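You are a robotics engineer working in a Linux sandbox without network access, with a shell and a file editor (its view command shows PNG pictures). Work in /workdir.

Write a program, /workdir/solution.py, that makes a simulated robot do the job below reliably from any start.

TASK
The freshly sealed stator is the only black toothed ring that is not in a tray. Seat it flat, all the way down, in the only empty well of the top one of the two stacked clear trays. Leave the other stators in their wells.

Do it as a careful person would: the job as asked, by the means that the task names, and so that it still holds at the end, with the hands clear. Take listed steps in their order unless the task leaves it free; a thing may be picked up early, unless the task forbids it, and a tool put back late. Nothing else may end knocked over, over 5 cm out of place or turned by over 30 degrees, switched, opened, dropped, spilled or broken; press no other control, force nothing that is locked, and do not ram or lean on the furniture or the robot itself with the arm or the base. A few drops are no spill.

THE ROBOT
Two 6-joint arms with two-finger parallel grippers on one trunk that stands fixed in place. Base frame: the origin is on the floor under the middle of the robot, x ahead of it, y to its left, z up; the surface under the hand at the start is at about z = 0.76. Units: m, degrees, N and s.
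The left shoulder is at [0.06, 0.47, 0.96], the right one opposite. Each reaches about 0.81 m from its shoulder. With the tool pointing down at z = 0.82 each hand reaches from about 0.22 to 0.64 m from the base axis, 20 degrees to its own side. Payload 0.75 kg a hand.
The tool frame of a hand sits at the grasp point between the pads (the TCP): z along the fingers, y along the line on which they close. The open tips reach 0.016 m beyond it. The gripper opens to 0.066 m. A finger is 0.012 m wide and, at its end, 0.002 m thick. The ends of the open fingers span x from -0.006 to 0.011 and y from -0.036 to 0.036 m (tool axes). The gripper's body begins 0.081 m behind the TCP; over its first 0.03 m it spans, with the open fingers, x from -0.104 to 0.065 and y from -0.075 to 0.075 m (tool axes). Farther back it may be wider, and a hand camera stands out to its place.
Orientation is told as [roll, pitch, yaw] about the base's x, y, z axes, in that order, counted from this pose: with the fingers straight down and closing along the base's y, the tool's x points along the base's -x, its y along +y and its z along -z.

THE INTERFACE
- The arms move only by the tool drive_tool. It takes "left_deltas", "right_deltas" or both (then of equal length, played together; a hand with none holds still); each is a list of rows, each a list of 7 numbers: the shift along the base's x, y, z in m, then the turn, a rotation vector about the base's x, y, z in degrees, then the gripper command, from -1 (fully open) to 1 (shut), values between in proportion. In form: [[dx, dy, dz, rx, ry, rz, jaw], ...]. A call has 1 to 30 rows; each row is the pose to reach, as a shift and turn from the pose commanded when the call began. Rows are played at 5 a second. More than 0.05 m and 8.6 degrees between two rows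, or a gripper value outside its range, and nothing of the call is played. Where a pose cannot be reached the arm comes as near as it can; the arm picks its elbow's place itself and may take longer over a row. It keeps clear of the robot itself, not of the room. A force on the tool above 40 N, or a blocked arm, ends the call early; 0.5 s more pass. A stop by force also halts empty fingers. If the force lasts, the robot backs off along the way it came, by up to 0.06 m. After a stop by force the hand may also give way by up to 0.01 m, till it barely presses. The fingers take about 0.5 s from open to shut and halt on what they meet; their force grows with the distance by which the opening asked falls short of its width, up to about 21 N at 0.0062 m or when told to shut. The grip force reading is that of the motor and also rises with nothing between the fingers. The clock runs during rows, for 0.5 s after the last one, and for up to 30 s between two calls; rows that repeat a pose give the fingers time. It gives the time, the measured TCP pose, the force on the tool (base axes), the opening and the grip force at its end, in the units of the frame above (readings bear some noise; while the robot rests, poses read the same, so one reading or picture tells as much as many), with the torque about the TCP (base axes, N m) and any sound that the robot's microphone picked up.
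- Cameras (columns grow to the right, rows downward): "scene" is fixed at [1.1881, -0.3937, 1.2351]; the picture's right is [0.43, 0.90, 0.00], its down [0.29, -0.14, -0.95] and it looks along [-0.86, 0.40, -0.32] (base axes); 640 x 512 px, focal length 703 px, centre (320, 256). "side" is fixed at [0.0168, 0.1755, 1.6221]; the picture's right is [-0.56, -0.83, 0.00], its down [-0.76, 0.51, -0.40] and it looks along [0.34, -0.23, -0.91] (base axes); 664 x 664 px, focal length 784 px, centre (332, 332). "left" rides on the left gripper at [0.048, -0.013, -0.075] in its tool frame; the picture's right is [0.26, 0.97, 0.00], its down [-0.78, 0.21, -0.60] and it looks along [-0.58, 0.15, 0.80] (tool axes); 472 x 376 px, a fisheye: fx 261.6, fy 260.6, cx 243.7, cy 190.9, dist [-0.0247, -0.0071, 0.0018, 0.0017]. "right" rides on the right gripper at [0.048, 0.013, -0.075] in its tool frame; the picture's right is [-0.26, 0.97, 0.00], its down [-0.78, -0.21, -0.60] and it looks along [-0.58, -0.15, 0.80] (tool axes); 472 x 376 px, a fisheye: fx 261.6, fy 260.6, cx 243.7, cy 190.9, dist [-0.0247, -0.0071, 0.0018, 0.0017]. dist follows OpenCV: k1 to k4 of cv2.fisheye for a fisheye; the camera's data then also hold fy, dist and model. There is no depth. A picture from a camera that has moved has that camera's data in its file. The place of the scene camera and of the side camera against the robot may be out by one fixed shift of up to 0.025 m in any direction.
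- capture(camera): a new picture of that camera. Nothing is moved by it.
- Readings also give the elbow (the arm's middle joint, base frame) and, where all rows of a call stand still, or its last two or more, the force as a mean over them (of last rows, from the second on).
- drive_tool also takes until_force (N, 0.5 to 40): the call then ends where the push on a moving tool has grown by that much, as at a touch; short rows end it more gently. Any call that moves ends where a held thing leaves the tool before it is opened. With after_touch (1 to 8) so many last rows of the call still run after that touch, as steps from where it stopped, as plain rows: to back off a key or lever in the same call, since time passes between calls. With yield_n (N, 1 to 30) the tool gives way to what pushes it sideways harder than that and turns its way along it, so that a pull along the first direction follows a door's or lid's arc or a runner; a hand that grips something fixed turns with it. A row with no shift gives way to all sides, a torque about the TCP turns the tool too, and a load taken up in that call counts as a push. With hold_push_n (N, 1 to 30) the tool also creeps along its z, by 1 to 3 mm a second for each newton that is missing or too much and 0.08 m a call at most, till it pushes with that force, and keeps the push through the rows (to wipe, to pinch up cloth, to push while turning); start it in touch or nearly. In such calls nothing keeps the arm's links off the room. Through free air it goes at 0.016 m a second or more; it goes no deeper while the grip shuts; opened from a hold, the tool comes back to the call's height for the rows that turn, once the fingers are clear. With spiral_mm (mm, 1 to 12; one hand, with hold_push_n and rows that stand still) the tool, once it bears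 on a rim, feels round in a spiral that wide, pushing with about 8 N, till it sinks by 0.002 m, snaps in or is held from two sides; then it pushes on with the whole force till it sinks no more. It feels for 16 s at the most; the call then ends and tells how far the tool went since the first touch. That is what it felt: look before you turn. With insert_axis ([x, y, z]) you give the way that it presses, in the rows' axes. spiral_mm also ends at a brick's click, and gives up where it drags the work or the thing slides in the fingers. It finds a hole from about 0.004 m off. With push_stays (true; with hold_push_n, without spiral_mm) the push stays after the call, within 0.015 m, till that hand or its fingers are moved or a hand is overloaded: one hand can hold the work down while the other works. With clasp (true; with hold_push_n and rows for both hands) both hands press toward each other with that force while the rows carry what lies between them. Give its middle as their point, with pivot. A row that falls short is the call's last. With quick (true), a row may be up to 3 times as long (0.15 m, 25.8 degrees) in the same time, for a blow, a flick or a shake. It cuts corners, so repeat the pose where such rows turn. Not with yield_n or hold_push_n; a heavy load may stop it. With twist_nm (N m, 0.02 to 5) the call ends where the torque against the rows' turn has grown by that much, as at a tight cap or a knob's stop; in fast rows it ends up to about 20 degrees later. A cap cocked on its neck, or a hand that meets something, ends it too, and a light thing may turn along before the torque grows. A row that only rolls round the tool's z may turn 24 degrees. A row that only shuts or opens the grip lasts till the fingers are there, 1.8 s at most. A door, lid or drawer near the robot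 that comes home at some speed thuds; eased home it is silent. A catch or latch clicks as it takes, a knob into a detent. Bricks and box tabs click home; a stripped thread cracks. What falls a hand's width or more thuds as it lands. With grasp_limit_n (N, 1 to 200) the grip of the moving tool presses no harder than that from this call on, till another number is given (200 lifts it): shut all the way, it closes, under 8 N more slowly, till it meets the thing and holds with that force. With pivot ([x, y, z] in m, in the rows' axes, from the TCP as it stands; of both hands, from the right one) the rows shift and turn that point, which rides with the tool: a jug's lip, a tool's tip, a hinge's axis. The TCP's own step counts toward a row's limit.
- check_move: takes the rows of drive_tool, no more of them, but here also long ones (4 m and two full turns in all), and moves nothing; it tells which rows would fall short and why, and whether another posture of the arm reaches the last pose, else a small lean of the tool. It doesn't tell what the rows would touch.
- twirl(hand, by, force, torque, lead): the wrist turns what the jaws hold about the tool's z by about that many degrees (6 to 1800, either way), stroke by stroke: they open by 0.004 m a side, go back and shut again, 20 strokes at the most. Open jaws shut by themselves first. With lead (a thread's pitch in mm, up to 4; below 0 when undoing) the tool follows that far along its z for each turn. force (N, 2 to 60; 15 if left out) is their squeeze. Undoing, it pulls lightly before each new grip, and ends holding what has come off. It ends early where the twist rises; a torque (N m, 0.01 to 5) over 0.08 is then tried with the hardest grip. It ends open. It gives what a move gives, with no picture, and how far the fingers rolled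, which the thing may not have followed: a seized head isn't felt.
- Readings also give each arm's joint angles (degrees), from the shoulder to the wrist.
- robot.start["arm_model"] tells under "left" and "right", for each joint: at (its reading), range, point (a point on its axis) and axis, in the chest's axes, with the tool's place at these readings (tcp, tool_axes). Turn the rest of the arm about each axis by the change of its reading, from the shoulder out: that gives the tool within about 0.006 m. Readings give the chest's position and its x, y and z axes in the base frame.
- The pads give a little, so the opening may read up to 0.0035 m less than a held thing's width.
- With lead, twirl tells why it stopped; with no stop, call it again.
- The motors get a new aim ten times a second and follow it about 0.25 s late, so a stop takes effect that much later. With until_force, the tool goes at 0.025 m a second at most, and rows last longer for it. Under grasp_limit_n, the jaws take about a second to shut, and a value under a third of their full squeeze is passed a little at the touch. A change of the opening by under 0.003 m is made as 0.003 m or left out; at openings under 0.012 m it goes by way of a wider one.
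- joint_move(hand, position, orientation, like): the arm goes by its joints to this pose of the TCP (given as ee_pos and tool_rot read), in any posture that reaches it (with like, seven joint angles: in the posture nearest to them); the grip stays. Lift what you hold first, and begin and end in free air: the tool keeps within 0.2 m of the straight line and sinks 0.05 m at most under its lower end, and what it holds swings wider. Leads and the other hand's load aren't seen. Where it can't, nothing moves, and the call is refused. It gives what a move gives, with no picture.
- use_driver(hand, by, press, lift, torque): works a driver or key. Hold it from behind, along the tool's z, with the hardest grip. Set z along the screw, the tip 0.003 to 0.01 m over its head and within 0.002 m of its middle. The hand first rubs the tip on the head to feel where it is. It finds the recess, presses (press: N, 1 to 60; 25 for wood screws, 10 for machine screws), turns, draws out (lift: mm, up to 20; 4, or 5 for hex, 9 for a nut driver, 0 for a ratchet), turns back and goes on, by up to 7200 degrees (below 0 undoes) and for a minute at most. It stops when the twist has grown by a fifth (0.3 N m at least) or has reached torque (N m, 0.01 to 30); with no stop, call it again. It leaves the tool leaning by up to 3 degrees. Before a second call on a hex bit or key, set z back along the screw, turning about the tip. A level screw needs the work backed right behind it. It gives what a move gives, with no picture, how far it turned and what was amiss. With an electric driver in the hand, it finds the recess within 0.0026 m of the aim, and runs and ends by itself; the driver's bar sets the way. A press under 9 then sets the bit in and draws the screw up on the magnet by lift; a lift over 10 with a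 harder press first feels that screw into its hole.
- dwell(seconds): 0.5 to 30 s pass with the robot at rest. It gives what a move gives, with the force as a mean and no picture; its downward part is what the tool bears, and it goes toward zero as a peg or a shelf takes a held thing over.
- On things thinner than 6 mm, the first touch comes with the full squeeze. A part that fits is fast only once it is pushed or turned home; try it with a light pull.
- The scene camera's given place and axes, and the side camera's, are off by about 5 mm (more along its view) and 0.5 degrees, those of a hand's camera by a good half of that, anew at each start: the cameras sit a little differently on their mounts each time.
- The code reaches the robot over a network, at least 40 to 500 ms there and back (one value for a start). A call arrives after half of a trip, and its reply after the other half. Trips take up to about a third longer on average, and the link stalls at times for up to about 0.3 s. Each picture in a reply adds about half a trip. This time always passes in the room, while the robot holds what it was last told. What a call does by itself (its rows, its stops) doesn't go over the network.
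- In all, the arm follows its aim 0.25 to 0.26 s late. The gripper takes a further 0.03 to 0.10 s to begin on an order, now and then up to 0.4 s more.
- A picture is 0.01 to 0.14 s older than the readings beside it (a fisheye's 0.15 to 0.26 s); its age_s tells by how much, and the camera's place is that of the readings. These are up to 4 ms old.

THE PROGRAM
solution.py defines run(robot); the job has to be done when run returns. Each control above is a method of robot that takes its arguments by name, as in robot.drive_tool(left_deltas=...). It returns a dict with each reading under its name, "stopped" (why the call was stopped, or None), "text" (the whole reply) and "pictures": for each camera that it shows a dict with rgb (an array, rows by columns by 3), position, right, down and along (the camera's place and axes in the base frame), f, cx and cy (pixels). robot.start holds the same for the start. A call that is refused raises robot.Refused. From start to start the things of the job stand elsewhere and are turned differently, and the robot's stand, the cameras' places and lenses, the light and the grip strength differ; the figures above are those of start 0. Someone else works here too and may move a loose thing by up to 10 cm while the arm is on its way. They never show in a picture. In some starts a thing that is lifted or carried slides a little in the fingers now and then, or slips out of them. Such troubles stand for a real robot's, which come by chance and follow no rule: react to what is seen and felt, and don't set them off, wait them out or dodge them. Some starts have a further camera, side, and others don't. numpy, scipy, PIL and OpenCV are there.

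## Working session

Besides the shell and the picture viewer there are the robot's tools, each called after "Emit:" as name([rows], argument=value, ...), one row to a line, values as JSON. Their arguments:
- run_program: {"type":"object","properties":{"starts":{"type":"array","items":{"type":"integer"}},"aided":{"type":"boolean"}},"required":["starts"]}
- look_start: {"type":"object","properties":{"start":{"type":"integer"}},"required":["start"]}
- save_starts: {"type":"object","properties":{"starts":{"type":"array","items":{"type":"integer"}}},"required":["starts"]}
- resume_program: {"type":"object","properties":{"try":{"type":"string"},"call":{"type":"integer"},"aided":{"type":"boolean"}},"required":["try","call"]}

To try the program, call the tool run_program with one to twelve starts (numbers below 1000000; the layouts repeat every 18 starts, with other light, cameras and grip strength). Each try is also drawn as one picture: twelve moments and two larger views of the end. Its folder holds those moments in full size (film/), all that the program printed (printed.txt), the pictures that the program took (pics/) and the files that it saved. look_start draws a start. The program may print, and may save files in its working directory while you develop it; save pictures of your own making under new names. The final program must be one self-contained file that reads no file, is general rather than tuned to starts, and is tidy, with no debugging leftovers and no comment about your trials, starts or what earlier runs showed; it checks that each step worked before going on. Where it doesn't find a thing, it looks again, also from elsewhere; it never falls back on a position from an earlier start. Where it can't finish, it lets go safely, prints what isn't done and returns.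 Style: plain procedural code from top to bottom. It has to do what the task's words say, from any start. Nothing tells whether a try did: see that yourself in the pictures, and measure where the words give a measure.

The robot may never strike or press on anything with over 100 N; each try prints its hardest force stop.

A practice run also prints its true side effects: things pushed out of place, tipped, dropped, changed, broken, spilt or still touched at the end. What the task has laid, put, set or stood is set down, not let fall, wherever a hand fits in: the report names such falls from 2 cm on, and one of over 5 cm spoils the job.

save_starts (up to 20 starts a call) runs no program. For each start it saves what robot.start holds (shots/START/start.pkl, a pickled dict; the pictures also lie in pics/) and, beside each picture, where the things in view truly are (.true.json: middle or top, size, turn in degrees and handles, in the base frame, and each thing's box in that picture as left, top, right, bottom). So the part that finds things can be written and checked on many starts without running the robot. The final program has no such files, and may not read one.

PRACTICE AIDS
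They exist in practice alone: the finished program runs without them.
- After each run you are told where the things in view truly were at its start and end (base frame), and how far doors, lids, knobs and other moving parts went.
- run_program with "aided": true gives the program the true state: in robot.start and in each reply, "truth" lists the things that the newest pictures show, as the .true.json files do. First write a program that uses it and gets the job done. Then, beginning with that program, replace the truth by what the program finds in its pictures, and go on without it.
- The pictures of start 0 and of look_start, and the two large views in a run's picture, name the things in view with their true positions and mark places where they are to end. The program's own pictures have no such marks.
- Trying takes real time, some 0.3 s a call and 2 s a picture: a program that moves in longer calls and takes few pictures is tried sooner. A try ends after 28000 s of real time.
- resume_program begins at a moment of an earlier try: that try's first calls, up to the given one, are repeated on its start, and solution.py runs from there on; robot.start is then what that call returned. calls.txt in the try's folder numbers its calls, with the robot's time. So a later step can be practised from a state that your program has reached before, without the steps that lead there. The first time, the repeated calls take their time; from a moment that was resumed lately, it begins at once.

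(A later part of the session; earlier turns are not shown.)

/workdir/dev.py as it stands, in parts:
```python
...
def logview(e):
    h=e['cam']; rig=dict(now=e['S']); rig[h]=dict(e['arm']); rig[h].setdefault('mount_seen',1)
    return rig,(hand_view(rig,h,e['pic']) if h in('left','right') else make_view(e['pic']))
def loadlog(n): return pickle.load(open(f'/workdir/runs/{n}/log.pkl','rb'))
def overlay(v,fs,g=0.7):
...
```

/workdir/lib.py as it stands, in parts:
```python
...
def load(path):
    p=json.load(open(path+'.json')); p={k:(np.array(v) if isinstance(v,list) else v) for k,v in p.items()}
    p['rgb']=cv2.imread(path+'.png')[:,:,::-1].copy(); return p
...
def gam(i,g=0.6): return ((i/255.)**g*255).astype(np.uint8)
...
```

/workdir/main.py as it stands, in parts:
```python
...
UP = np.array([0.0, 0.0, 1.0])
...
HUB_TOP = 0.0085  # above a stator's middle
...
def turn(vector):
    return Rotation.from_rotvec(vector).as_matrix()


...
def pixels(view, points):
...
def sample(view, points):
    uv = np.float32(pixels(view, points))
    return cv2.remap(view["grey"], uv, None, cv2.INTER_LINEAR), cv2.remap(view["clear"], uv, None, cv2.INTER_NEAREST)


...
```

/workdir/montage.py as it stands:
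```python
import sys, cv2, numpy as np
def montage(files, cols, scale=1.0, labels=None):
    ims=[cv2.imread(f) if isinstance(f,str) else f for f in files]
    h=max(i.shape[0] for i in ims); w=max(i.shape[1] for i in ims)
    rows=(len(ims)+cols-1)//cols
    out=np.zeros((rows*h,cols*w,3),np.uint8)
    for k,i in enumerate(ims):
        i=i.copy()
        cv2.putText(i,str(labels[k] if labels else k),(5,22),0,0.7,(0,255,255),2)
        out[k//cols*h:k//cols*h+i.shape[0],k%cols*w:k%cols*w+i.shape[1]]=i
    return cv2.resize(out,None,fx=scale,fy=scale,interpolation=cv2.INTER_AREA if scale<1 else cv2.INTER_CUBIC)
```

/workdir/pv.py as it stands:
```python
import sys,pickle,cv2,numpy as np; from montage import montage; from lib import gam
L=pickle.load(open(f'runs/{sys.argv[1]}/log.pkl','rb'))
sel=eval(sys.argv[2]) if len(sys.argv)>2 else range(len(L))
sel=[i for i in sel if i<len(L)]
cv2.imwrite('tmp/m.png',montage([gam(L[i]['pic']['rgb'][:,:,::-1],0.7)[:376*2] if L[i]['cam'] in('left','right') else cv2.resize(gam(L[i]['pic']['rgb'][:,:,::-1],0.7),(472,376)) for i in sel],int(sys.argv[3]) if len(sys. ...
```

Emit:
run_program(starts=[1,9,10,14,17,0], aided=true)

```text
start 1: the program ran to its end; ended at 200 s after 95 calls; force stops 2, the hardest at 40 N; side effects: drip pan was pushed out of place; picture: runs/013_start1/film.png
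truly, at the start (base frame, m): sealed stator middle [0.294, 0.05, 0.773], turned 56.0 degrees; upper tray empty well top [0.45, -0.104, 0.789], turned -90.0 degrees; bare stator middle [0.34, -0.104, 0.802], turned -90.0 degrees; bare stator middle [0.34, -0.225, 0.802], turned -90.0 degrees; bare stator middle [0.338, -0.106, 0.774], turned -109.0 degrees; nozzle cap middle [0.52, 0.2, 0.784], turned -90.0 degrees; grooved block middle [0.32, 0.3, 0.765], turned -90.0 degrees; bare stator middle [0.45, -0.223, 0.802], turned -90.0 degrees; drip pan middle [0.528, 0.26, 0.768], turned -89.0 degrees; bare stator middle [0.34, -0.343, 0.802], turned -90.0 degrees; sealant tube middle [0.612, 0.06, 0.77], turned 0.0 degrees; bare stator middle [0.56, -0.105, 0.802], turned 160.0 degrees; upper stator tray middle [0.504, -0.225, 0.805], turned -90.0 degrees; bare stator middle [0.339, -0.346, 0.774], turned 165.0 degrees; bare stator middle [0.558, -0.105, 0.774], turned -7.0 degrees; lower stator tray middle [0.503, -0.226, 0.778], turned -90.0 degrees
truly, at the end (base frame, m): sealed stator middle [0.45, -0.084, 0.821], turned -40.0 degrees; upper tray empty well top [0.45, -0.104, 0.789], turned -90.0 degrees; grooved block middle [0.32, 0.3, 0.765], turned -90.0 degrees; bare stator middle [0.34, -0.225, 0.802], turned -90.0 degrees; bare stator middle [0.34, -0.343, 0.802], turned -90.0 degrees; bare stator middle [0.34, -0.104, 0.802], turned -90.0 degrees; rag middle [0.361, 0.499, 0.769], its own corners [[0.281, 0.51, 0.761], [0.29, 0.42, 0.767], [0.449, 0.51, 0.766], [0.427, 0.562, 0.76]], 59% lying open; bare stator middle [0.339, -0.346, 0.774], turned 165.0 degrees; bare stator middle [0.338, -0.106, 0.774], turned -109.0 degrees; bare stator middle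 [0.45, -0.223, 0.802], turned -90.0 degrees; bare stator middle [0.45, -0.343, 0.802], turned -90.0 degrees; upper stator tray middle [0.504, -0.225, 0.805], turned -90.0 degrees; bare stator middle [0.449, -0.346, 0.774], turned -144.0 degrees; lower stator tray middle [0.503, -0.226, 0.778], turned -90.0 degrees; bare stator middle [0.558, -0.226, 0.802], turned -165.0 degrees; bare stator middle [0.56, -0.345, 0.802], turned 70.0 degrees
  pick_up -> held([ 3.9 25.6 11.3] n[-12.2   0.7]) 
STOP t31 in drive/move at [0.3185, 0.0403, 0.845] F [0.5, 1.0, 0.7]: stopped in row 6 (right hand): the held thing left the tool; the commanded 
  pick_up -> held([ 4.  25.2 12. ] n[-11.7   0.2]) 
DROP (0, 0.03) [([0.45, -0.084, 0.821], 36)]
STOP t93 in drive/move at [0.6364, 0.1643, 0.7863] F [19.3, -11.4, -1.0]: stopped in row 20 (left hand): the force on the tool passed its limit at 40
STOP t95 in drive/move at [0.6374, 0.1647, 0.7865] F [15.1, -9.7, 1.6]: stopped in row 3 (left hand): the force on the tool passed its limit at 40 
  pick_up -> None 
Not done: the sealed stator is nowhere to be seen.
cpu 75 s

start 9: the program ran to its end; ended at 191 s after 89 calls; force stops 0; side effects: none; picture: runs/013_start9/film.png
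truly, at the start (base frame, m): sealed stator middle [0.264, 0.108, 0.773], turned -134.0 degrees; upper tray empty well top [0.4, -0.104, 0.789], turned -90.0 degrees; nozzle cap middle [0.47, 0.2, 0.784], turned -90.0 degrees; bare stator middle [0.29, -0.104, 0.802], turned -90.0 degrees; drip pan middle [0.477, 0.26, 0.768], turned -88.0 degrees; grooved block middle [0.27, 0.3, 0.765], turned -90.0 degrees; bare stator middle [0.29, -0.225, 0.802], turned -90.0 degrees; bare stator middle [0.288, -0.106, 0.774], turned -109.0 degrees; bare stator middle [0.4, -0.223, 0.802], turned -90.0 degrees; sealant tube middle [0.562, 0.06, 0.77], turned 0.0 degrees; upper stator tray middle [0.455, -0.224, 0.805], turned -90.0 degrees; bare stator middle [0.29, -0.343, 0.802], turned -90.0 degrees; bare stator middle [0.51, -0.105, 0.802], turned 160.0 degrees; lower stator tray middle [0.454, -0.226, 0.778], turned -90.0 degrees; bare stator middle [0.289, -0.346, 0.774], turned 165.0 degrees; bare stator middle [0.4, -0.343, 0.802], turned -90.0 degrees
truly, at the end (base frame, m): sealed stator middle [0.398, -0.106, 0.802], turned -169.0 degrees; upper tray empty well top [0.397, -0.107, 0.789], turned -90.0 degrees; bare stator middle [0.288, -0.107, 0.802], turned -90.0 degrees; grooved block middle [0.27, 0.3, 0.765], turned -90.0 degrees; bare stator middle [0.289, -0.228, 0.802], turned -89.0 degrees; bare stator middle [0.399, -0.225, 0.802], turned -89.0 degrees; bare stator middle [0.288, -0.106, 0.774], turned -109.0 degrees; upper stator tray middle [0.453, -0.226, 0.805], turned -90.0 degrees; bare stator middle [0.508, -0.106, 0.802], turned 161.0 degrees; lower stator tray middle [0.453, -0.226, 0.778], turned -90.0 degrees; bare stator middle [0.507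, -0.226, 0.802], turned -164.0 degrees; bare stator middle [0.508, -0.105, 0.774], turned -7.0 degrees; rag middle [0.311, 0.499, 0.769], its own corners [[0.231, 0.51, 0.761], [0.24, 0.42, 0.767], [0.399, 0.51, 0.766], [0.377, 0.563, 0.76]], 59% lying open; bare stator middle [0.29, -0.346, 0.802], turned -89.0 degrees; bare stator middle [0.4, -0.345, 0.802], turned -89.0 degrees; bare stator middle [0.509, -0.225, 0.774], turned 130.0 degrees
truly, parts that move: test button slides from 0 (shut) to 4 (open) mm: -0 at the start, -0 to -0 on the way, -0 at the end
  pick_up -> held([  6.1 -25.2  12.3] n[-18.1   0.5]) 
DROP (-0.01, 0.05) [([0.396, -0.058, 0.836], 0)]
  pick_up -> None 
  pick_up -> None 
  pick_up -> None 
  pick_up -> None 
  pick_up -> held([ 4.  26.2 10.2] n[-8.1 -2.3]) 
  is_seated -> True off [ 3.2 -0.1 -2.9]
Done: the sealed stator lies flat in the well, level with its neighbours.
cpu 85 s

start 10: the program ran to its end; ended at 191 s after 114 calls; force stops 0; side effects: none; picture: runs/013_start10/film.png
truly, at the start (base frame, m): sealed stator middle [0.374, 0.058, 0.773], turned -111.0 degrees; upper tray empty well top [0.4, -0.104, 0.789], turned -90.0 degrees; bare stator middle [0.29, -0.104, 0.802], turned -90.0 degrees; bare stator middle [0.29, -0.225, 0.802], turned -90.0 degrees; bare stator middle [0.4, -0.223, 0.802], turned -90.0 degrees; bare stator middle [0.288, -0.106, 0.774], turned -109.0 degrees; upper stator tray middle [0.454, -0.225, 0.805], turned -90.0 degrees; bare stator middle [0.29, -0.343, 0.802], turned -90.0 degrees; lower stator tray middle [0.453, -0.226, 0.778], turned -90.0 degrees; bare stator middle [0.4, -0.343, 0.802], turned -90.0 degrees; bare stator middle [0.508, -0.226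, 0.802], turned -165.0 degrees; bare stator middle [0.51, -0.105, 0.802], turned 160.0 degrees; bare stator middle [0.289, -0.346, 0.774], turned 165.0 degrees; grooved block middle [0.27, 0.3, 0.765], turned -90.0 degrees; bare stator middle [0.399, -0.346, 0.774], turned -144.0 degrees; bare stator middle [0.509, -0.225, 0.774], turned 130.0 degrees
truly, at the end (base frame, m): sealed stator middle [0.402, -0.105, 0.802], turned -84.0 degrees; upper tray empty well top [0.4, -0.105, 0.789], turned -90.0 degrees; bare stator middle [0.29, -0.104, 0.802], turned -90.0 degrees; bare stator middle [0.29, -0.225, 0.802], turned -90.0 degrees; grooved block middle [0.27, 0.3, 0.765], turned -90.0 degrees; bare stator middle [0.288, -0.106, 0.774], turned -109.0 degrees; bare stator middle [0.4, -0.223, 0.802], turned -90.0 degrees; upper stator tray middle [0.454, -0.225, 0.805], turned -90.0 degrees; bare stator middle [0.51, -0.105, 0.802], turned 160.0 degrees; lower stator tray middle [0.453, -0.226, 0.778], turned -90.0 degrees; bare stator middle [0.508, -0.226, 0.802], turned -165.0 degrees; bare stator middle [0.508, -0.105, 0.774], turned -7.0 degrees; bare stator middle [0.29, -0.343, 0.802], turned -90.0 degrees; rag middle [0.311, 0.499, 0.769], its own corners [[0.231, 0.51, 0.761], [0.24, 0.42, 0.767], [0.399, 0.51, 0.766], [0.377, 0.562, 0.76]], 59% lying open; bare stator middle [0.509, -0.225, 0.774], turned 130.0 degrees; bare stator middle [0.4, -0.343, 0.802], turned -90.0 degrees
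  pick_up -> held([ 5.  25.2 10. ] n[-18.6   0.8]) 
DROP (-0.02, 0.065) [([0.377, 0.073, 0.773], 180)]
  pick_up -> held([  2.9 -26.2   9.2] n[ 0.2 -0.4]) 
  pick_up -> held([ 4.7 25.8 10.3] n[-11.5   0.1]) 
STOP t130 in drive/move at [0.3466, -0.0595, 0.8763] F [0.7, 0.6, -0.5]: stopped in row 13 (right hand): the held thing left the tool; the commanded
  pick_up -> held([  5.  -25.3   9.9] n[-15.5   0.3]) 
  is_seated -> True off [ 3.2 -0.2 -3.4]
Done: the sealed stator lies flat in the well, level with its neighbours.
cpu 38 s

start 14: the program ran to its end; ended at 112 s after 59 calls; force stops 0; side effects: none; picture: runs/013_start14/film.png
truly, at the start (base frame, m): sealed stator middle [0.271, 0.056, 0.773], turned 83.0 degrees; upper tray empty well top [0.4, -0.154, 0.789], turned -90.0 degrees; bare stator middle [0.4, -0.273, 0.802], turned -90.0 degrees; bare stator middle [0.29, -0.275, 0.802], turned -90.0 degrees; bare stator middle [0.29, -0.154, 0.802], turned -90.0 degrees; upper stator tray middle [0.454, -0.275, 0.805], turned -90.0 degrees; bare stator middle [0.288, -0.156, 0.774], turned -109.0 degrees; lower stator tray middle [0.453, -0.276, 0.778], turned -90.0 degrees; bare stator middle [0.508, -0.276, 0.802], turned -165.0 degrees; bare stator middle [0.4, -0.393, 0.802], turned -90.0 degrees; bare stator middle [0.29, -0.393, 0.802], turned -90.0 degrees; bare stator middle [0.51, -0.155, 0.802], turned 160.0 degrees; bare stator middle [0.509, -0.275, 0.774], turned 130.0 degrees; bare stator middle [0.399, -0.396, 0.774], turned -144.0 degrees; bare stator middle [0.289, -0.396, 0.774], turned 165.0 degrees; bare stator middle [0.508, -0.155, 0.774], turned -7.0 degrees
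truly, at the end (base frame, m): sealed stator middle [0.4, -0.156, 0.802], turned 67.0 degrees; upper tray empty well top [0.399, -0.156, 0.789], turned -90.0 degrees; bare stator middle [0.289, -0.155, 0.802], turned -90.0 degrees; bare stator middle [0.29, -0.276, 0.802], turned -90.0 degrees; grooved block middle [0.27, 0.25, 0.765], turned -90.0 degrees; bare stator middle [0.288, -0.156, 0.774], turned -109.0 degrees; bare stator middle [0.4, -0.274, 0.802], turned -90.0 degrees; upper stator tray middle [0.454, -0.276, 0.805], turned -90.0 degrees; bare stator middle [0.509, -0.155, 0.802], turned 160.0 degrees; rag middle [0.311, 0.449, 0.769], its own corners [[0.231, 0.46, 0.761], [0.24, 0.37, 0.767], [0.399, 0.46, 0.766], [0.377, 0.512, 0.76]], 59% lying open; lower stator tray middle [0.453, -0.276, 0.778], turned -90.0 degrees; bare stator middle [0.508, -0.276, 0.802], turned -165.0 degrees; bare stator middle [0.508, -0.155, 0.774], turned -7.0 degrees; bare stator middle [0.29, -0.394, 0.802], turned -90.0 degrees; bare stator middle [0.4, -0.394, 0.802], turned -90.0 degrees; bare stator middle [0.509, -0.275, 0.774], turned 130.0 degrees
  pick_up -> held([ 5.8 25.8 11.8] n[-15.    0.4]) 
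DROP (-0.055, 0.03) [([0.344, -0.123, 0.834], 7)]
  pick_up -> held([ 1.9 26.4 12.8] n[-0.4 -0.8]) 
  is_seated -> True off [ 3.2  0.1 -3.1]
Done: the sealed stator lies flat in the well, level with its neighbours.
cpu 23 s

start 17: the program ran to its end; ended at 169 s after 94 calls; force stops 0; side effects: none; picture: runs/013_start17/film.png
truly, at the start (base frame, m): sealed stator middle [0.288, 0.084, 0.773], turned 28.0 degrees; upper tray empty well top [0.4, -0.104, 0.789], turned -90.0 degrees; nozzle cap middle [0.47, 0.2, 0.784], turned -90.0 degrees; bare stator middle [0.29, -0.104, 0.802], turned -90.0 degrees; drip pan middle [0.477, 0.26, 0.768], turned -88.0 degrees; sealant tube middle [0.562, 0.06, 0.77], turned 0.0 degrees; bare stator middle [0.29, -0.225, 0.802], turned -90.0 degrees; bare stator middle [0.4, -0.223, 0.802], turned -90.0 degrees; bare stator middle [0.288, -0.106, 0.774], turned -109.0 degrees; upper stator tray middle [0.455, -0.224, 0.805], turned -90.0 degrees; grooved block middle [0.27, 0.3, 0.765], turned -90.0 degrees; bare stator middle [0.51, -0.105, 0.802], turned 160.0 degrees; lower stator tray middle [0.454, -0.226, 0.778], turned -90.0 degrees; bare stator middle [0.508, -0.225, 0.802], turned -165.0 degrees; bare stator middle [0.508, -0.105, 0.774], turned -7.0 degrees; bare stator middle [0.29, -0.343, 0.802], turned -90.0 degrees
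truly, at the end (base frame, m): sealed stator middle [0.401, -0.104, 0.802], turned 17.0 degrees; upper tray empty well top [0.399, -0.105, 0.789], turned -90.0 degrees; bare stator middle [0.289, -0.105, 0.802], turned -90.0 degrees; grooved block middle [0.27, 0.3, 0.765], turned -90.0 degrees; bare stator middle [0.29, -0.226, 0.802], turned -90.0 degrees; bare stator middle [0.4, -0.224, 0.802], turned -90.0 degrees; bare stator middle [0.288, -0.106, 0.774], turned -109.0 degrees; upper stator tray middle [0.454, -0.225, 0.805], turned -90.0 degrees; bare stator middle [0.509, -0.105, 0.802], turned 160.0 degrees; lower stator tray middle [0.454, -0.225, 0.778], turned -90.0 degrees; bare stator middle [0.508, -0.226, 0.802], turned -165.0 degrees; bare stator middle [0.508, -0.105, 0.774], turned -7.0 degrees; rag middle [0.311, 0.499, 0.769], its own corners [[0.231, 0.51, 0.761], [0.24, 0.42, 0.767], [0.399, 0.51, 0.766], [0.377, 0.563, 0.76]], 59% lying open; bare stator middle [0.29, -0.344, 0.802], turned -90.0 degrees; bare stator middle [0.4, -0.344, 0.802], turned -90.0 degrees; bare stator middle [0.509, -0.225, 0.774], turned 130.0 degrees
  pick_up -> held([ 5.1 25.5 10.5] n[-15.3  -0.4]) 
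STOP t32 in drive/move at [0.2958, 0.0698, 0.8702] F [-2.6, -9.2, -1.7]: stopped in row 8 (right hand): the held thing left the tool; the commanded 
  pick_up -> held([  4.4 -25.9  12.3] n[-10.4  -0.5]) 
DROP (-0.09, 0.04) [([0.304, -0.058, 0.836], 0)]
  pick_up -> held([ 2.9 25.6  8.9] n[-2.2 -0.2]) 
  is_seated -> True off [ 3.8  2.9 -2.3]
Done: the sealed stator lies flat in the well, level with its neighbours.
cpu 49 s

start 0: the program ran to its end; ended at 191 s after 118 calls; force stops 0; side effects: none; picture: runs/013_start0/film.png
truly, at the start (base frame, m): sealed stator middle [0.267, 0.091, 0.773], turned -167.0 degrees; upper tray empty well top [0.4, -0.104, 0.789], turned -90.0 degrees; bare stator middle [0.29, -0.104, 0.802], turned -90.0 degrees; bare stator middle [0.29, -0.225, 0.802], turned -90.0 degrees; bare stator middle [0.4, -0.223, 0.802], turned -90.0 degrees; bare stator middle [0.288, -0.106, 0.774], turned -109.0 degrees; upper stator tray middle [0.454, -0.225, 0.805], turned -90.0 degrees; bare stator middle [0.51, -0.105, 0.802], turned 160.0 degrees; nozzle cap middle [0.47, 0.2, 0.784], turned -90.0 degrees; grooved block middle [0.27, 0.3, 0.765], turned -90.0 degrees; lower stator tray middle [0.453, -0.226, 0.778], turned -90.0 degrees; bare stator middle [0.508, -0.226, 0.802], turned -165.0 degrees; bare stator middle [0.508, -0.105, 0.774], turned -7.0 degrees; drip pan middle [0.478, 0.26, 0.768], turned -89.0 degrees; bare stator middle [0.29, -0.343, 0.802], turned -90.0 degrees; bare stator middle [0.509, -0.225, 0.774], turned 130.0 degrees
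truly, at the end (base frame, m): sealed stator middle [0.4, -0.103, 0.802], turned 8.0 degrees; upper tray empty well top [0.396, -0.105, 0.789], turned -90.0 degrees; bare stator middle [0.287, -0.105, 0.802], turned -89.0 degrees; bare stator middle [0.288, -0.227, 0.802], turned -89.0 degrees; bare stator middle [0.398, -0.224, 0.802], turned -89.0 degrees; bare stator middle [0.288, -0.106, 0.774], turned -109.0 degrees; grooved block middle [0.27, 0.3, 0.765], turned -90.0 degrees; upper stator tray middle [0.452, -0.225, 0.805], turned -90.0 degrees; bare stator middle [0.507, -0.105, 0.802], turned 160.0 degrees; lower stator tray middle [0.453, -0.226, 0.778], turned -90.0 degrees; bare stator middle [0.506, -0.225, 0.802], turned -164.0 degrees; bare stator middle [0.508, -0.105, 0.774], turned -7.0 degrees; bare stator middle [0.289, -0.345, 0.802], turned -89.0 degrees; rag middle [0.311, 0.499, 0.769], its own corners [[0.231, 0.51, 0.761], [0.24, 0.42, 0.767], [0.399, 0.51, 0.766], [0.377, 0.562, 0.76]], 59% lying open; bare stator middle [0.399, -0.344, 0.802], turned -89.0 degrees; bare stator middle [0.508, -0.225, 0.774], turned 130.0 degrees
truly, parts that move: test button slides from 0 (shut) to 4 (open) mm: -0 at the start, -0 to -0 on the way, -0 at the end
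  pick_up -> held([ 4.9 24.7 11.7] n[-18.9  -0.5]) 
STOP t34 in drive/move at [0.2877, 0.0832, 0.8789] F [-3.7, -10.2, -2.0]: stopped in row 2 (right hand): the held thing left the tool; the commanded 
  pick_up -> None 
  pick_up -> held([  3.1 -25.7  10.2] n[-0.7 -1.1]) 
  pick_up -> held([ 4.  24.8  8.5] n[-13.8  -1.1]) 
DROP (-0.03, 0.08) [([0.402, 0.044, 0.773], 180)]
  pick_up -> held([  4.8 -25.9  10.1] n[-18.2   1.2]) 
  is_seated -> True off [ 4.9  3.4 -0.7]
Done: the sealed stator lies flat in the well, level with its neighbours.
cpu 39 s
```

```bash
cd /workdir; ls runs | tail -8; grep -v "^      t\|plan_grip" runs/013_start1/trace.txt | cut -c1-170 | sed -n '/DROP/,$p'
```

```text
012_start3
012_start6
013_start0
013_start1
013_start10
013_start14
013_start17
013_start9
DROP (0, 0.03) [([0.45, -0.084, 0.821], 36)]
  put_in_well -> True 
    #17 look right overlook TRUTH [0.45, -0.084, 0.821] yaw -40.0 tilt 36
  read_tray -> None 
  follow_tray -> 7 tray([ 0.451  -0.1034  0.8021] steps [[-0.0027, 0.1169], [-0.1077, -0.0027]] cells 12 n[ 0.1 -0.1])
  overlook -> None 
    #18 look left find_sealed TRUTH [0.45, -0.084, 0.821] yaw -40.0 tilt 36
     track fit([0.6522 0.1392 0.6379] n[-8.3  5.3] yaw 127 s0.55 c0.52)
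  find_sealed -> fit([0.6522 0.1392 0.6379] n[-8.3  5.3] yaw 127 s0.55 c0.52) 
  is_seated -> False off [ 200.8  243.  -164.3]
  choose_hand -> [left, 0.585] 
STOP t93 in drive/move at [0.6364, 0.1643, 0.7863] F [19.3, -11.4, -1.0]: stopped in row 20 (left hand): the force on the tool passed its limit at 40
STOP t95 in drive/move at [0.6374, 0.1647, 0.7865] F [15.1, -9.7, 1.6]: stopped in row 3 (left hand): the force on the tool passed its limit at 40 
  pick_up -> None 
    #19 look right overlook TRUTH [0.45, -0.084, 0.821] yaw -40.0 tilt 36
  read_tray -> None 
  follow_tray -> 7 tray([ 0.4517 -0.1023  0.8032] steps [[-0.0028, 0.1169], [-0.1077, -0.0027]] cells 12 n[-0.1 -0.3])
  overlook -> None 
    #20 look left find_sealed TRUTH [0.45, -0.084, 0.821] yaw -40.0 tilt 36
    #21 look scene find_sealed TRUTH [0.45, -0.084, 0.821] yaw -40.0 tilt 36
    #22 look side find_sealed TRUTH [0.45, -0.084, 0.821] yaw -40.0 tilt 36
    #23 look left find_sealed TRUTH [0.45, -0.084, 0.821] yaw -40.0 tilt 36
    #24 look right find_sealed TRUTH [0.45, -0.084, 0.821] yaw -40.0 tilt 36
    #25 look left find_sealed TRUTH [0.45, -0.084, 0.821] yaw -40.0 tilt 36
    #26 look right find_sealed TRUTH [0.45, -0.084, 0.821] yaw -40.0 tilt 36
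    #27 look left find_sealed TRUTH [0.45, -0.084, 0.821] yaw -40.0 tilt 36
    #28 look right find_sealed TRUTH [0.45, -0.084, 0.821] yaw -40.0 tilt 36
    #29 look left find_sealed TRUTH [0.45, -0.084, 0.821] yaw -40.0 tilt 36
    #30 look right find_sealed TRUTH [0.45, -0.084, 0.821] yaw -40.0 tilt 36
    #31 look left find_sealed TRUTH [0.45, -0.084, 0.821] yaw -40.0 tilt 36
    #32 look right find_sealed TRUTH [0.45, -0.084, 0.821] yaw -40.0 tilt 36
  find_sealed -> None 
Not done: the sealed stator is nowhere to be seen.
```

```bash
cd /workdir; grep -v "^      t\|plan_grip" runs/013_start10/trace.txt | cut -c1-150 | sed -n '/DROP/,$p' | grep "look\|STOP\|track" | head -60
```

```text
    #10 look right overlook TRUTH [0.377, 0.073, 0.773] yaw 86.0 tilt 180
     track fit([0.3585 0.0843 0.7705] n[-0.8 -4.4] yaw 92 s0.90 c1.00)
  overlook -> fit([0.3585 0.0843 0.7705] n[-0.8 -4.4] yaw 92 s0.90 c1.00) 
    #11 look left pick_up TRUTH [0.377, 0.073, 0.773] yaw 86.0 tilt 180
     track fit([0.3793 0.0852 0.7701] n[-0.1 -1.9] yaw 43 s0.89 c1.00)
    #12 look left pick_up TRUTH [0.377, 0.073, 0.773] yaw 86.0 tilt 180
     track fit([0.3811 0.0833 0.7698] n[-0.2 -3.3] yaw 43 s0.84 c0.88)
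    #13 look left pick_up TRUTH [0.377, 0.073, 0.773] yaw 86.0 tilt 180
     track fit([0.3819 0.0826 0.7698] n[ 0.1 -3.2] yaw 44 s0.82 c0.82)
    #14 look left pick_up TRUTH [0.377, 0.073, 0.773] yaw 86.0 tilt 180
     track fit([0.3824 0.0821 0.7699] n[ 1.4 -4.3] yaw 44 s0.76 c0.74)
    #15 look left held_stator TRUTH [0.376, 0.074, 0.773] yaw 84.0 tilt 180
     track fit([0.3815 0.0827 0.7701] n[ 0.2 -3.8] yaw 41 s0.78 c0.68)
    #16 look left held_stator TRUTH [0.375, 0.076, 0.812] yaw 84.0 tilt 177
     track fit([0.3795 0.0843 0.8084] n[-0.6  1.1] yaw 41 s0.71 c0.68)
    #17 look left held_stator TRUTH [0.267, 0.033, 0.821] yaw 84.0 tilt 177
     track fit([0.2747 0.042  0.8172] n[-0.6  0.8] yaw 41 s0.66 c0.68)
    #18 look right overlook TRUTH [0.267, 0.029, 0.773] yaw 83.0 tilt 180
  overlook -> None 
    #19 look left find_sealed TRUTH [0.267, 0.029, 0.773] yaw 83.0 tilt 180
     track fit([0.2709 0.0398 0.7588] n[1.7 1.5] yaw -50 s0.78 c1.00)
    #20 look right pick_up TRUTH [0.267, 0.029, 0.773] yaw 83.0 tilt 180
     track fit([0.2671 0.0358 0.7693] n[-1.9 -4.1] yaw 89 s0.85 c1.00)
    #21 look right pick_up TRUTH [0.267, 0.029, 0.773] yaw 83.0 tilt 180
     track fit([0.2661 0.0301 0.7696] n[-2.  -2.8] yaw 89 s0.82 c0.90)
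    #22 look right pick_up TRUTH [0.267, 0.029, 0.773] yaw 83.0 tilt 180
     track fit([0.2649 0.03   0.7697] n[-1.8 -3.1] yaw 89 s0.82 c0.84)
    #23 look right pick_up TRUTH [0.267, 0.029, 0.773] yaw 83.0 tilt 180
     track fit([0.264  0.0293 0.7701] n[-1.2 -1.8] yaw 89 s0.78 c0.73)
    #24 look right held_stator TRUTH [0.268, 0.027, 0.773] yaw 86.0 tilt 180
     track fit([0.2649 0.0277 0.7697] n[-1.5 -1.4] yaw 91 s0.74 c0.69)
    #25 look right held_stator TRUTH [0.268, 0.027, 0.858] yaw 86.0 tilt 178
     track fit([0.2655 0.0286 0.856 ] n[ 3.6 -1.4] yaw 92 s0.56 c0.68)
STOP t130 in drive/move at [0.3466, -0.0595, 0.8763] F [0.7, 0.6, -0.5]: stopped in row 13 (right hand): the held thing left the tool; the commanded
    #26 look right overlook TRUTH [0.353, 0.052, 0.773] yaw -96.0 tilt 0
     track fit([0.3356 0.0596 0.7703] n[-0.6 -2. ] yaw -90 s0.92 c1.00)
  overlook -> fit([0.3356 0.0596 0.7703] n[-0.6 -2. ] yaw -90 s0.92 c1.00) 
    #27 look right pick_up TRUTH [0.353, 0.052, 0.773] yaw -96.0 tilt 0
     track fit([0.3483 0.0565 0.7719] n[-2.1 -1.5] yaw 90 s0.86 c1.00)
    #28 look right pick_up TRUTH [0.353, 0.052, 0.773] yaw -96.0 tilt 0
     track fit([0.3512 0.0597 0.7712] n[-2.4 -2.6] yaw 89 s0.85 c0.93)
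    #29 look right pick_up TRUTH [0.353, 0.052, 0.773] yaw -96.0 tilt 0
     track fit([0.3508 0.0586 0.7711] n[-2.3 -2.7] yaw 90 s0.82 c0.88)
    #30 look right pick_up TRUTH [0.353, 0.052, 0.773] yaw -96.0 tilt 0
     track fit([0.3501 0.0583 0.7714] n[-2.9 -2.6] yaw 90 s0.77 c0.76)
    #31 look right held_stator TRUTH [0.355, 0.051, 0.773] yaw -97.0 tilt 0
     track fit([0.3515 0.0572 0.7711] n[-2.6 -2.5] yaw 89 s0.76 c0.69)
    #32 look right held_stator TRUTH [0.355, 0.052, 0.856] yaw -95.0 tilt 5
     track fit([0.3522 0.0581 0.8543] n[-1.3 -7. ] yaw 89 s0.71 c0.68)
    #33 look right held_stator TRUTH [0.398, -0.096, 0.864] yaw -84.0 tilt 2
     track fit([ 0.3967 -0.0904  0.8621] n[-4.1 -4.7] yaw 101 s0.67 c0.67)
    #34 look right held_stator TRUTH [0.403, -0.105, 0.847] yaw -84.0 tilt 4
     track fit([ 0.4017 -0.0991  0.8439] n[-0. -1.] yaw 100 s0.65 c0.67)
    #35 look right held_stator TRUTH [0.402, -0.105, 0.803] yaw -84.0 tilt 2
     track fit([ 0.4006 -0.0988  0.7998] n[ 1.4 -2.3] yaw 101 s0.70 c0.66)
    #36 look right overlook TRUTH [0.402, -0.105, 0.802] yaw -84.0 tilt 0
     track fit([ 0.3995 -0.0948  0.7969] n[-3.3  0.7] yaw -79 s0.82 c1.00)
  overlook -> fit([ 0.3995 -0.0948  0.7969] n[-3.3  0.7] yaw -79 s0.82 c1.00) 
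```

```bash
cd /workdir; python3 pv.py 013_start10 "[11,13,15,27,29,31]" 3 1; cp tmp/m.png tmp/m1.png; python3 pv.py 013_start1 "[17,18,21,22,24,26]" 3 1
```

```text
(no output)
```

View /workdir/tmp/m1.png

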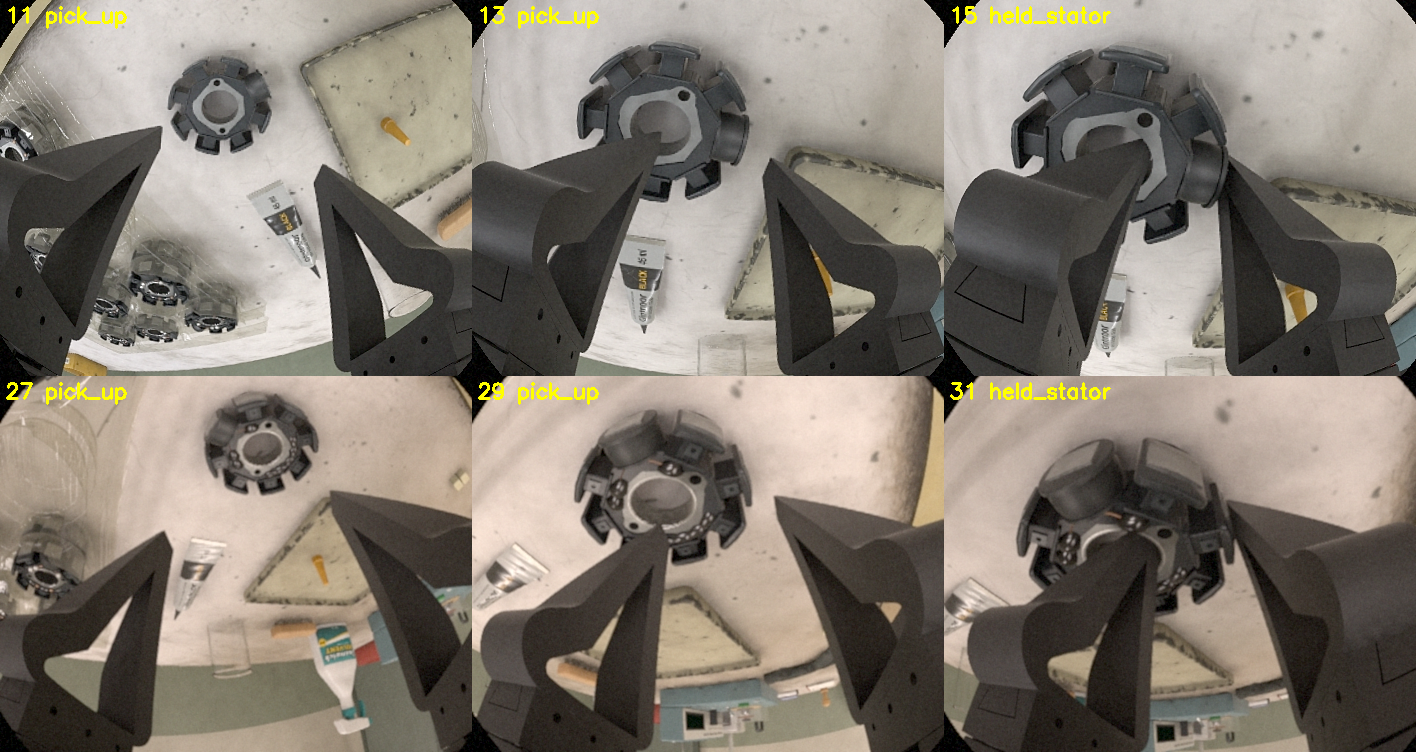

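View /workdir/tmp/m.png

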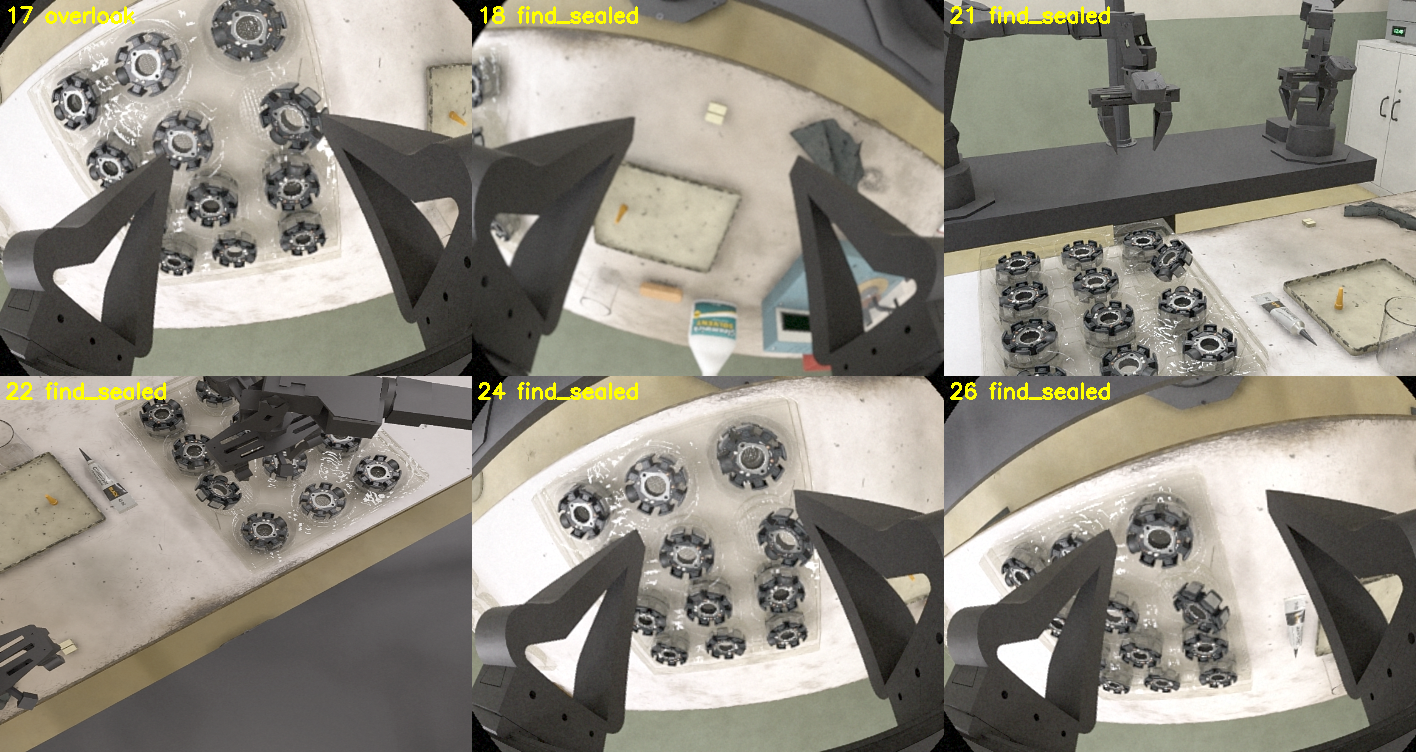

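```bash
cd /workdir; grep -v "plan_grip" runs/013_start9/trace.txt | cut -c1-175 | sed -n '/DROP/,$p' | grep -v "right to \[ 0.3[278]" | head -64
cat > a2.py <<'EOF'
from dev import *
L=loadlog('013_start1'); rig,v=logview(L[18]); a=overlay(v,[f for f in L[18]['fits'] if f])
L=loadlog('013_start9'); idx=[i for i,e in enumerate(L) if e['tag']=='pick_up' and i>8][:5]
cv2.imwrite('tmp/m.png',montage([a]+[overlay(logview(L[i])[1],L[i]['fits']) for i in idx],3,1,['1:18']+['9:%d'%i for i in idx]))
EOF
python3 a2.py
```

```text
DROP (-0.01, 0.05) [([0.396, -0.058, 0.836], 0)]
  put_in_well -> True 
      t53 right to [ 0.3382 -0.1328  1.0231] rot [-3.0, 1.3, 0.0] err [0.2 0.6 3.8] [ 0.1 -0.3 -0.1] F [1.3, 3.8, 7.6] reach 0.510 
    #9 look right overlook TRUTH [0.396, -0.058, 0.836] yaw -127.0 tilt 0
  read_tray -> None 
  follow_tray -> 7 tray([ 0.4064 -0.1131  0.802 ] steps [[-0.003, 0.1204], [-0.1114, 0.0011]] cells 12 n[ 0.1 -0.3])
  overlook -> None 
    #10 look left find_sealed TRUTH [0.396, -0.058, 0.836] yaw -127.0 tilt 0
    #11 look scene find_sealed TRUTH [0.396, -0.058, 0.836] yaw -127.0 tilt 0
     track fit([ 0.3859 -0.0612  0.8185] n[ 0.1 -1.6] yaw -128 s0.61 c1.00)
  find_sealed -> fit([ 0.3859 -0.0612  0.8185] n[ 0.1 -1.6] yaw -128 s0.61 c1.00) 
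  is_seated -> False off [-20.7  52.9  16.5]
  choose_hand -> [right, 0.548] 
      t68 right to [ 0.392  -0.0876  0.9393] rot [-0.9, 1.0, 7.0] err [-0.1 -0.1 -0.8] [-0.   0.2  0. ] F [-14.0, -14.9, -2.8] reach 0.534 
    #12 look right pick_up TRUTH [0.396, -0.058, 0.836] yaw -127.0 tilt 0
     track None
  pick_up -> None 
      t75 right to [ 0.3366 -0.1342  1.022 ] rot [-2.9, 1.1, 0.0] err [1.  1.4 2.8] [ 0.3 -0.1 -0.1] F [-11.6, -12.2, -5.2] reach 0.508 
    #13 look right overlook TRUTH [0.396, -0.058, 0.836] yaw -127.0 tilt 0
  read_tray -> None 
  follow_tray -> 7 tray([ 0.4067 -0.1142  0.8023] steps [[-0.0031, 0.1204], [-0.1114, 0.001]] cells 12 n[-0.  -0.2])
  overlook -> None 
    #14 look left find_sealed TRUTH [0.396, -0.058, 0.836] yaw -127.0 tilt 0
    #15 look scene find_sealed TRUTH [0.396, -0.058, 0.836] yaw -127.0 tilt 0
     track fit([ 0.386  -0.0612  0.8186] n[ 0.2 -1.6] yaw -128 s0.61 c1.00)
  find_sealed -> fit([ 0.386  -0.0612  0.8186] n[ 0.2 -1.6] yaw -128 s0.61 c1.00) 
  is_seated -> False off [-20.6  53.7  16.4]
  choose_hand -> [right, 0.548] 
      t88 right to [ 0.3924 -0.0877  0.9394] rot [-0.5, 1.5, 7.1] err [-0.1 -1.   1.6] [-0.1 -0.2 -0.1] F [-8.5, -9.3, -0.8] reach 0.534 
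    #16 look right pick_up TRUTH [0.396, -0.058, 0.836] yaw -127.0 tilt 0
     track None
  pick_up -> None 
      t95 right to [ 0.3366 -0.135   1.0222] rot [-2.0, 1.3, -0.3] err [-1.6 -0.3  1.4] [-0.4 -0.3  0.2] F [-7.3, -8.1, -1.9] reach 0.507 
    #17 look right overlook TRUTH [0.396, -0.058, 0.836] yaw -127.0 tilt 0
  read_tray -> None 
  follow_tray -> 7 tray([ 0.4062 -0.1148  0.8019] steps [[-0.0032, 0.1204], [-0.1114, 0.0009]] cells 12 n[ 0.1 -0.1])
  overlook -> None 
    #18 look left find_sealed TRUTH [0.396, -0.058, 0.836] yaw -127.0 tilt 0
    #19 look scene find_sealed TRUTH [0.396, -0.058, 0.836] yaw -127.0 tilt 0
     track fit([ 0.3859 -0.0612  0.8185] n[ 0.1 -1.5] yaw -128 s0.61 c1.00)
  find_sealed -> fit([ 0.3859 -0.0612  0.8185] n[ 0.1 -1.5] yaw -128 s0.61 c1.00) 
  is_seated -> False off [-20.6  54.1  16.6]
  choose_hand -> [right, 0.548] 
      t110 right to [ 0.3921 -0.0875  0.9393] rot [-1.3, 1.2, 7.2] err [2.1 0.8 2.7] [ 0.7  0.1 -0.1] F [-14.6, -15.4, -2.0] reach 0.534 
    #20 look right pick_up TRUTH [0.396, -0.058, 0.836] yaw -127.0 tilt 0
     track None
  pick_up -> None 
      t116 right to [ 0.3365 -0.1353  1.0219] rot [-1.9, 1.3, 0.0] err [-0.8  0.4  2.4] [-0.4 -0.2 -0.1] F [-1.3, -1.6, 4.2] reach 0.507 
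    #21 look right overlook TRUTH [0.396, -0.058, 0.836] yaw -127.0 tilt 0
  read_tray -> None 
  follow_tray -> 7 tray([ 0.4063 -0.1154  0.8024] steps [[-0.0032, 0.1204], [-0.1114, 0.0009]] cells 12 n[ 0.  -0.1])
  overlook -> None 
    #22 look left find_sealed TRUTH [0.396, -0.058, 0.836] yaw -127.0 tilt 0
    #23 look scene find_sealed TRUTH [0.396, -0.058, 0.836] yaw -127.0 tilt 0
     track fit([ 0.3852 -0.0611  0.8181] n[ 0.1 -1.4] yaw -128 s0.61 c1.00)
  find_sealed -> fit([ 0.3852 -0.0611  0.8181] n[ 0.1 -1.4] yaw -128 s0.61 c1.00) 
  is_seated -> False off [-21.1  54.5  15.7]
  choose_hand -> [right, 0.548] 
      t131 right to [ 0.3915 -0.0873  0.9389] rot [-0.8, 1.3, 6.9] err [0.6 1.9 1.4] [0.2 0.  0.2] F [-14.5, -15.0, -1.9] reach 0.534 
    #24 look right pick_up TRUTH [0.396, -0.058, 0.836] yaw -127.0 tilt 0
     track None
  pick_up -> None 
      t137 right to [ 0.3363 -0.1356  1.0224] rot [-2.2, 1.3, -0.1] err [-0.2  0.1  2. ] [-0.  -0.2 -0. ] F [-4.7, -3.4, 1.4] reach 0.507 
    #25 look right overlook TRUTH [0.396, -0.058, 0.836] yaw -127.0 tilt 0
```

View /workdir/tmp/m.png

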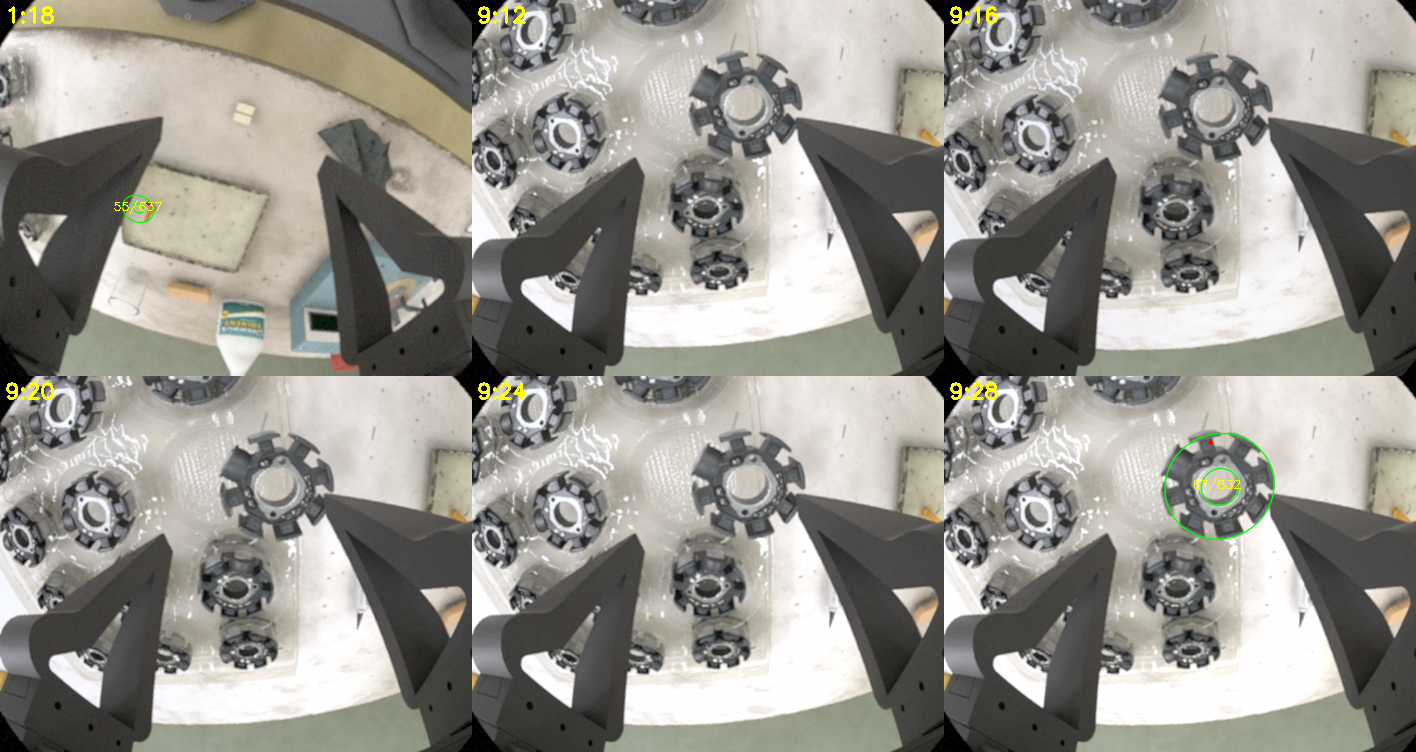

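```bash
cd /workdir; cat > a3.py <<'EOF'
from dev import *
import glob,random
items=[]
for d in sorted(glob.glob('runs/01[0-3]_*')+glob.glob('runs/009_*')):
    L=pickle.load(open(d+'/log.pkl','rb'))
    for i,e in enumerate(L):
        t=[t for t in e['truth'] or [] if 'sealed' in t['name']]
        if e['tag']=='pick_up' and e['fits'] and e['fits'][-1] and t:
            items.append((d[5:],i,e,t[0]))
print(len(items), sum(t['tilt']>90 for *_,t in items))
pickle.dump(items,open('tmp/close.pkl','wb'))
random.seed(1)
up=[x for x in items if x[3]['tilt']<90 and x[2]['fits'][-1]['cover']>0.85]; dn=[x for x in items if x[3]['tilt']>90 and x[2]['fits'][-1]['cover']>0.8]
ims=[];lab=[]
for n,i,e,t in random.sample(up,16)+dn[:8]:
    rig,v=logview(e); f=e['fits'][-1]
    yaw=np.degrees(np.arctan2(f['axes'][1,0],f['axes'][0,0])); k=round((t['yaw']-yaw)/45)
    ax=f['axes']@turn(UP*k*np.pi/4)
    y,x=(np.indices((220,220))-110)*0.0004
    P=f['place']+np.dstack([x,-y,0*x+HUB_TOP])@ax.T
    im=cv2.remap(np.ascontiguousarray(v['rgb'][:,:,::-1]),np.float32(pixels(v,P)),None,cv2.INTER_CUBIC)
    ims.append(lib.gam(im,0.6)); lab.append('%d k%d'%(t['tilt'],k))
cv2.imwrite('tmp/m.png',montage(ims,6,1,lab))
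EOF
python3 a3.py
```

```text
279 12
```

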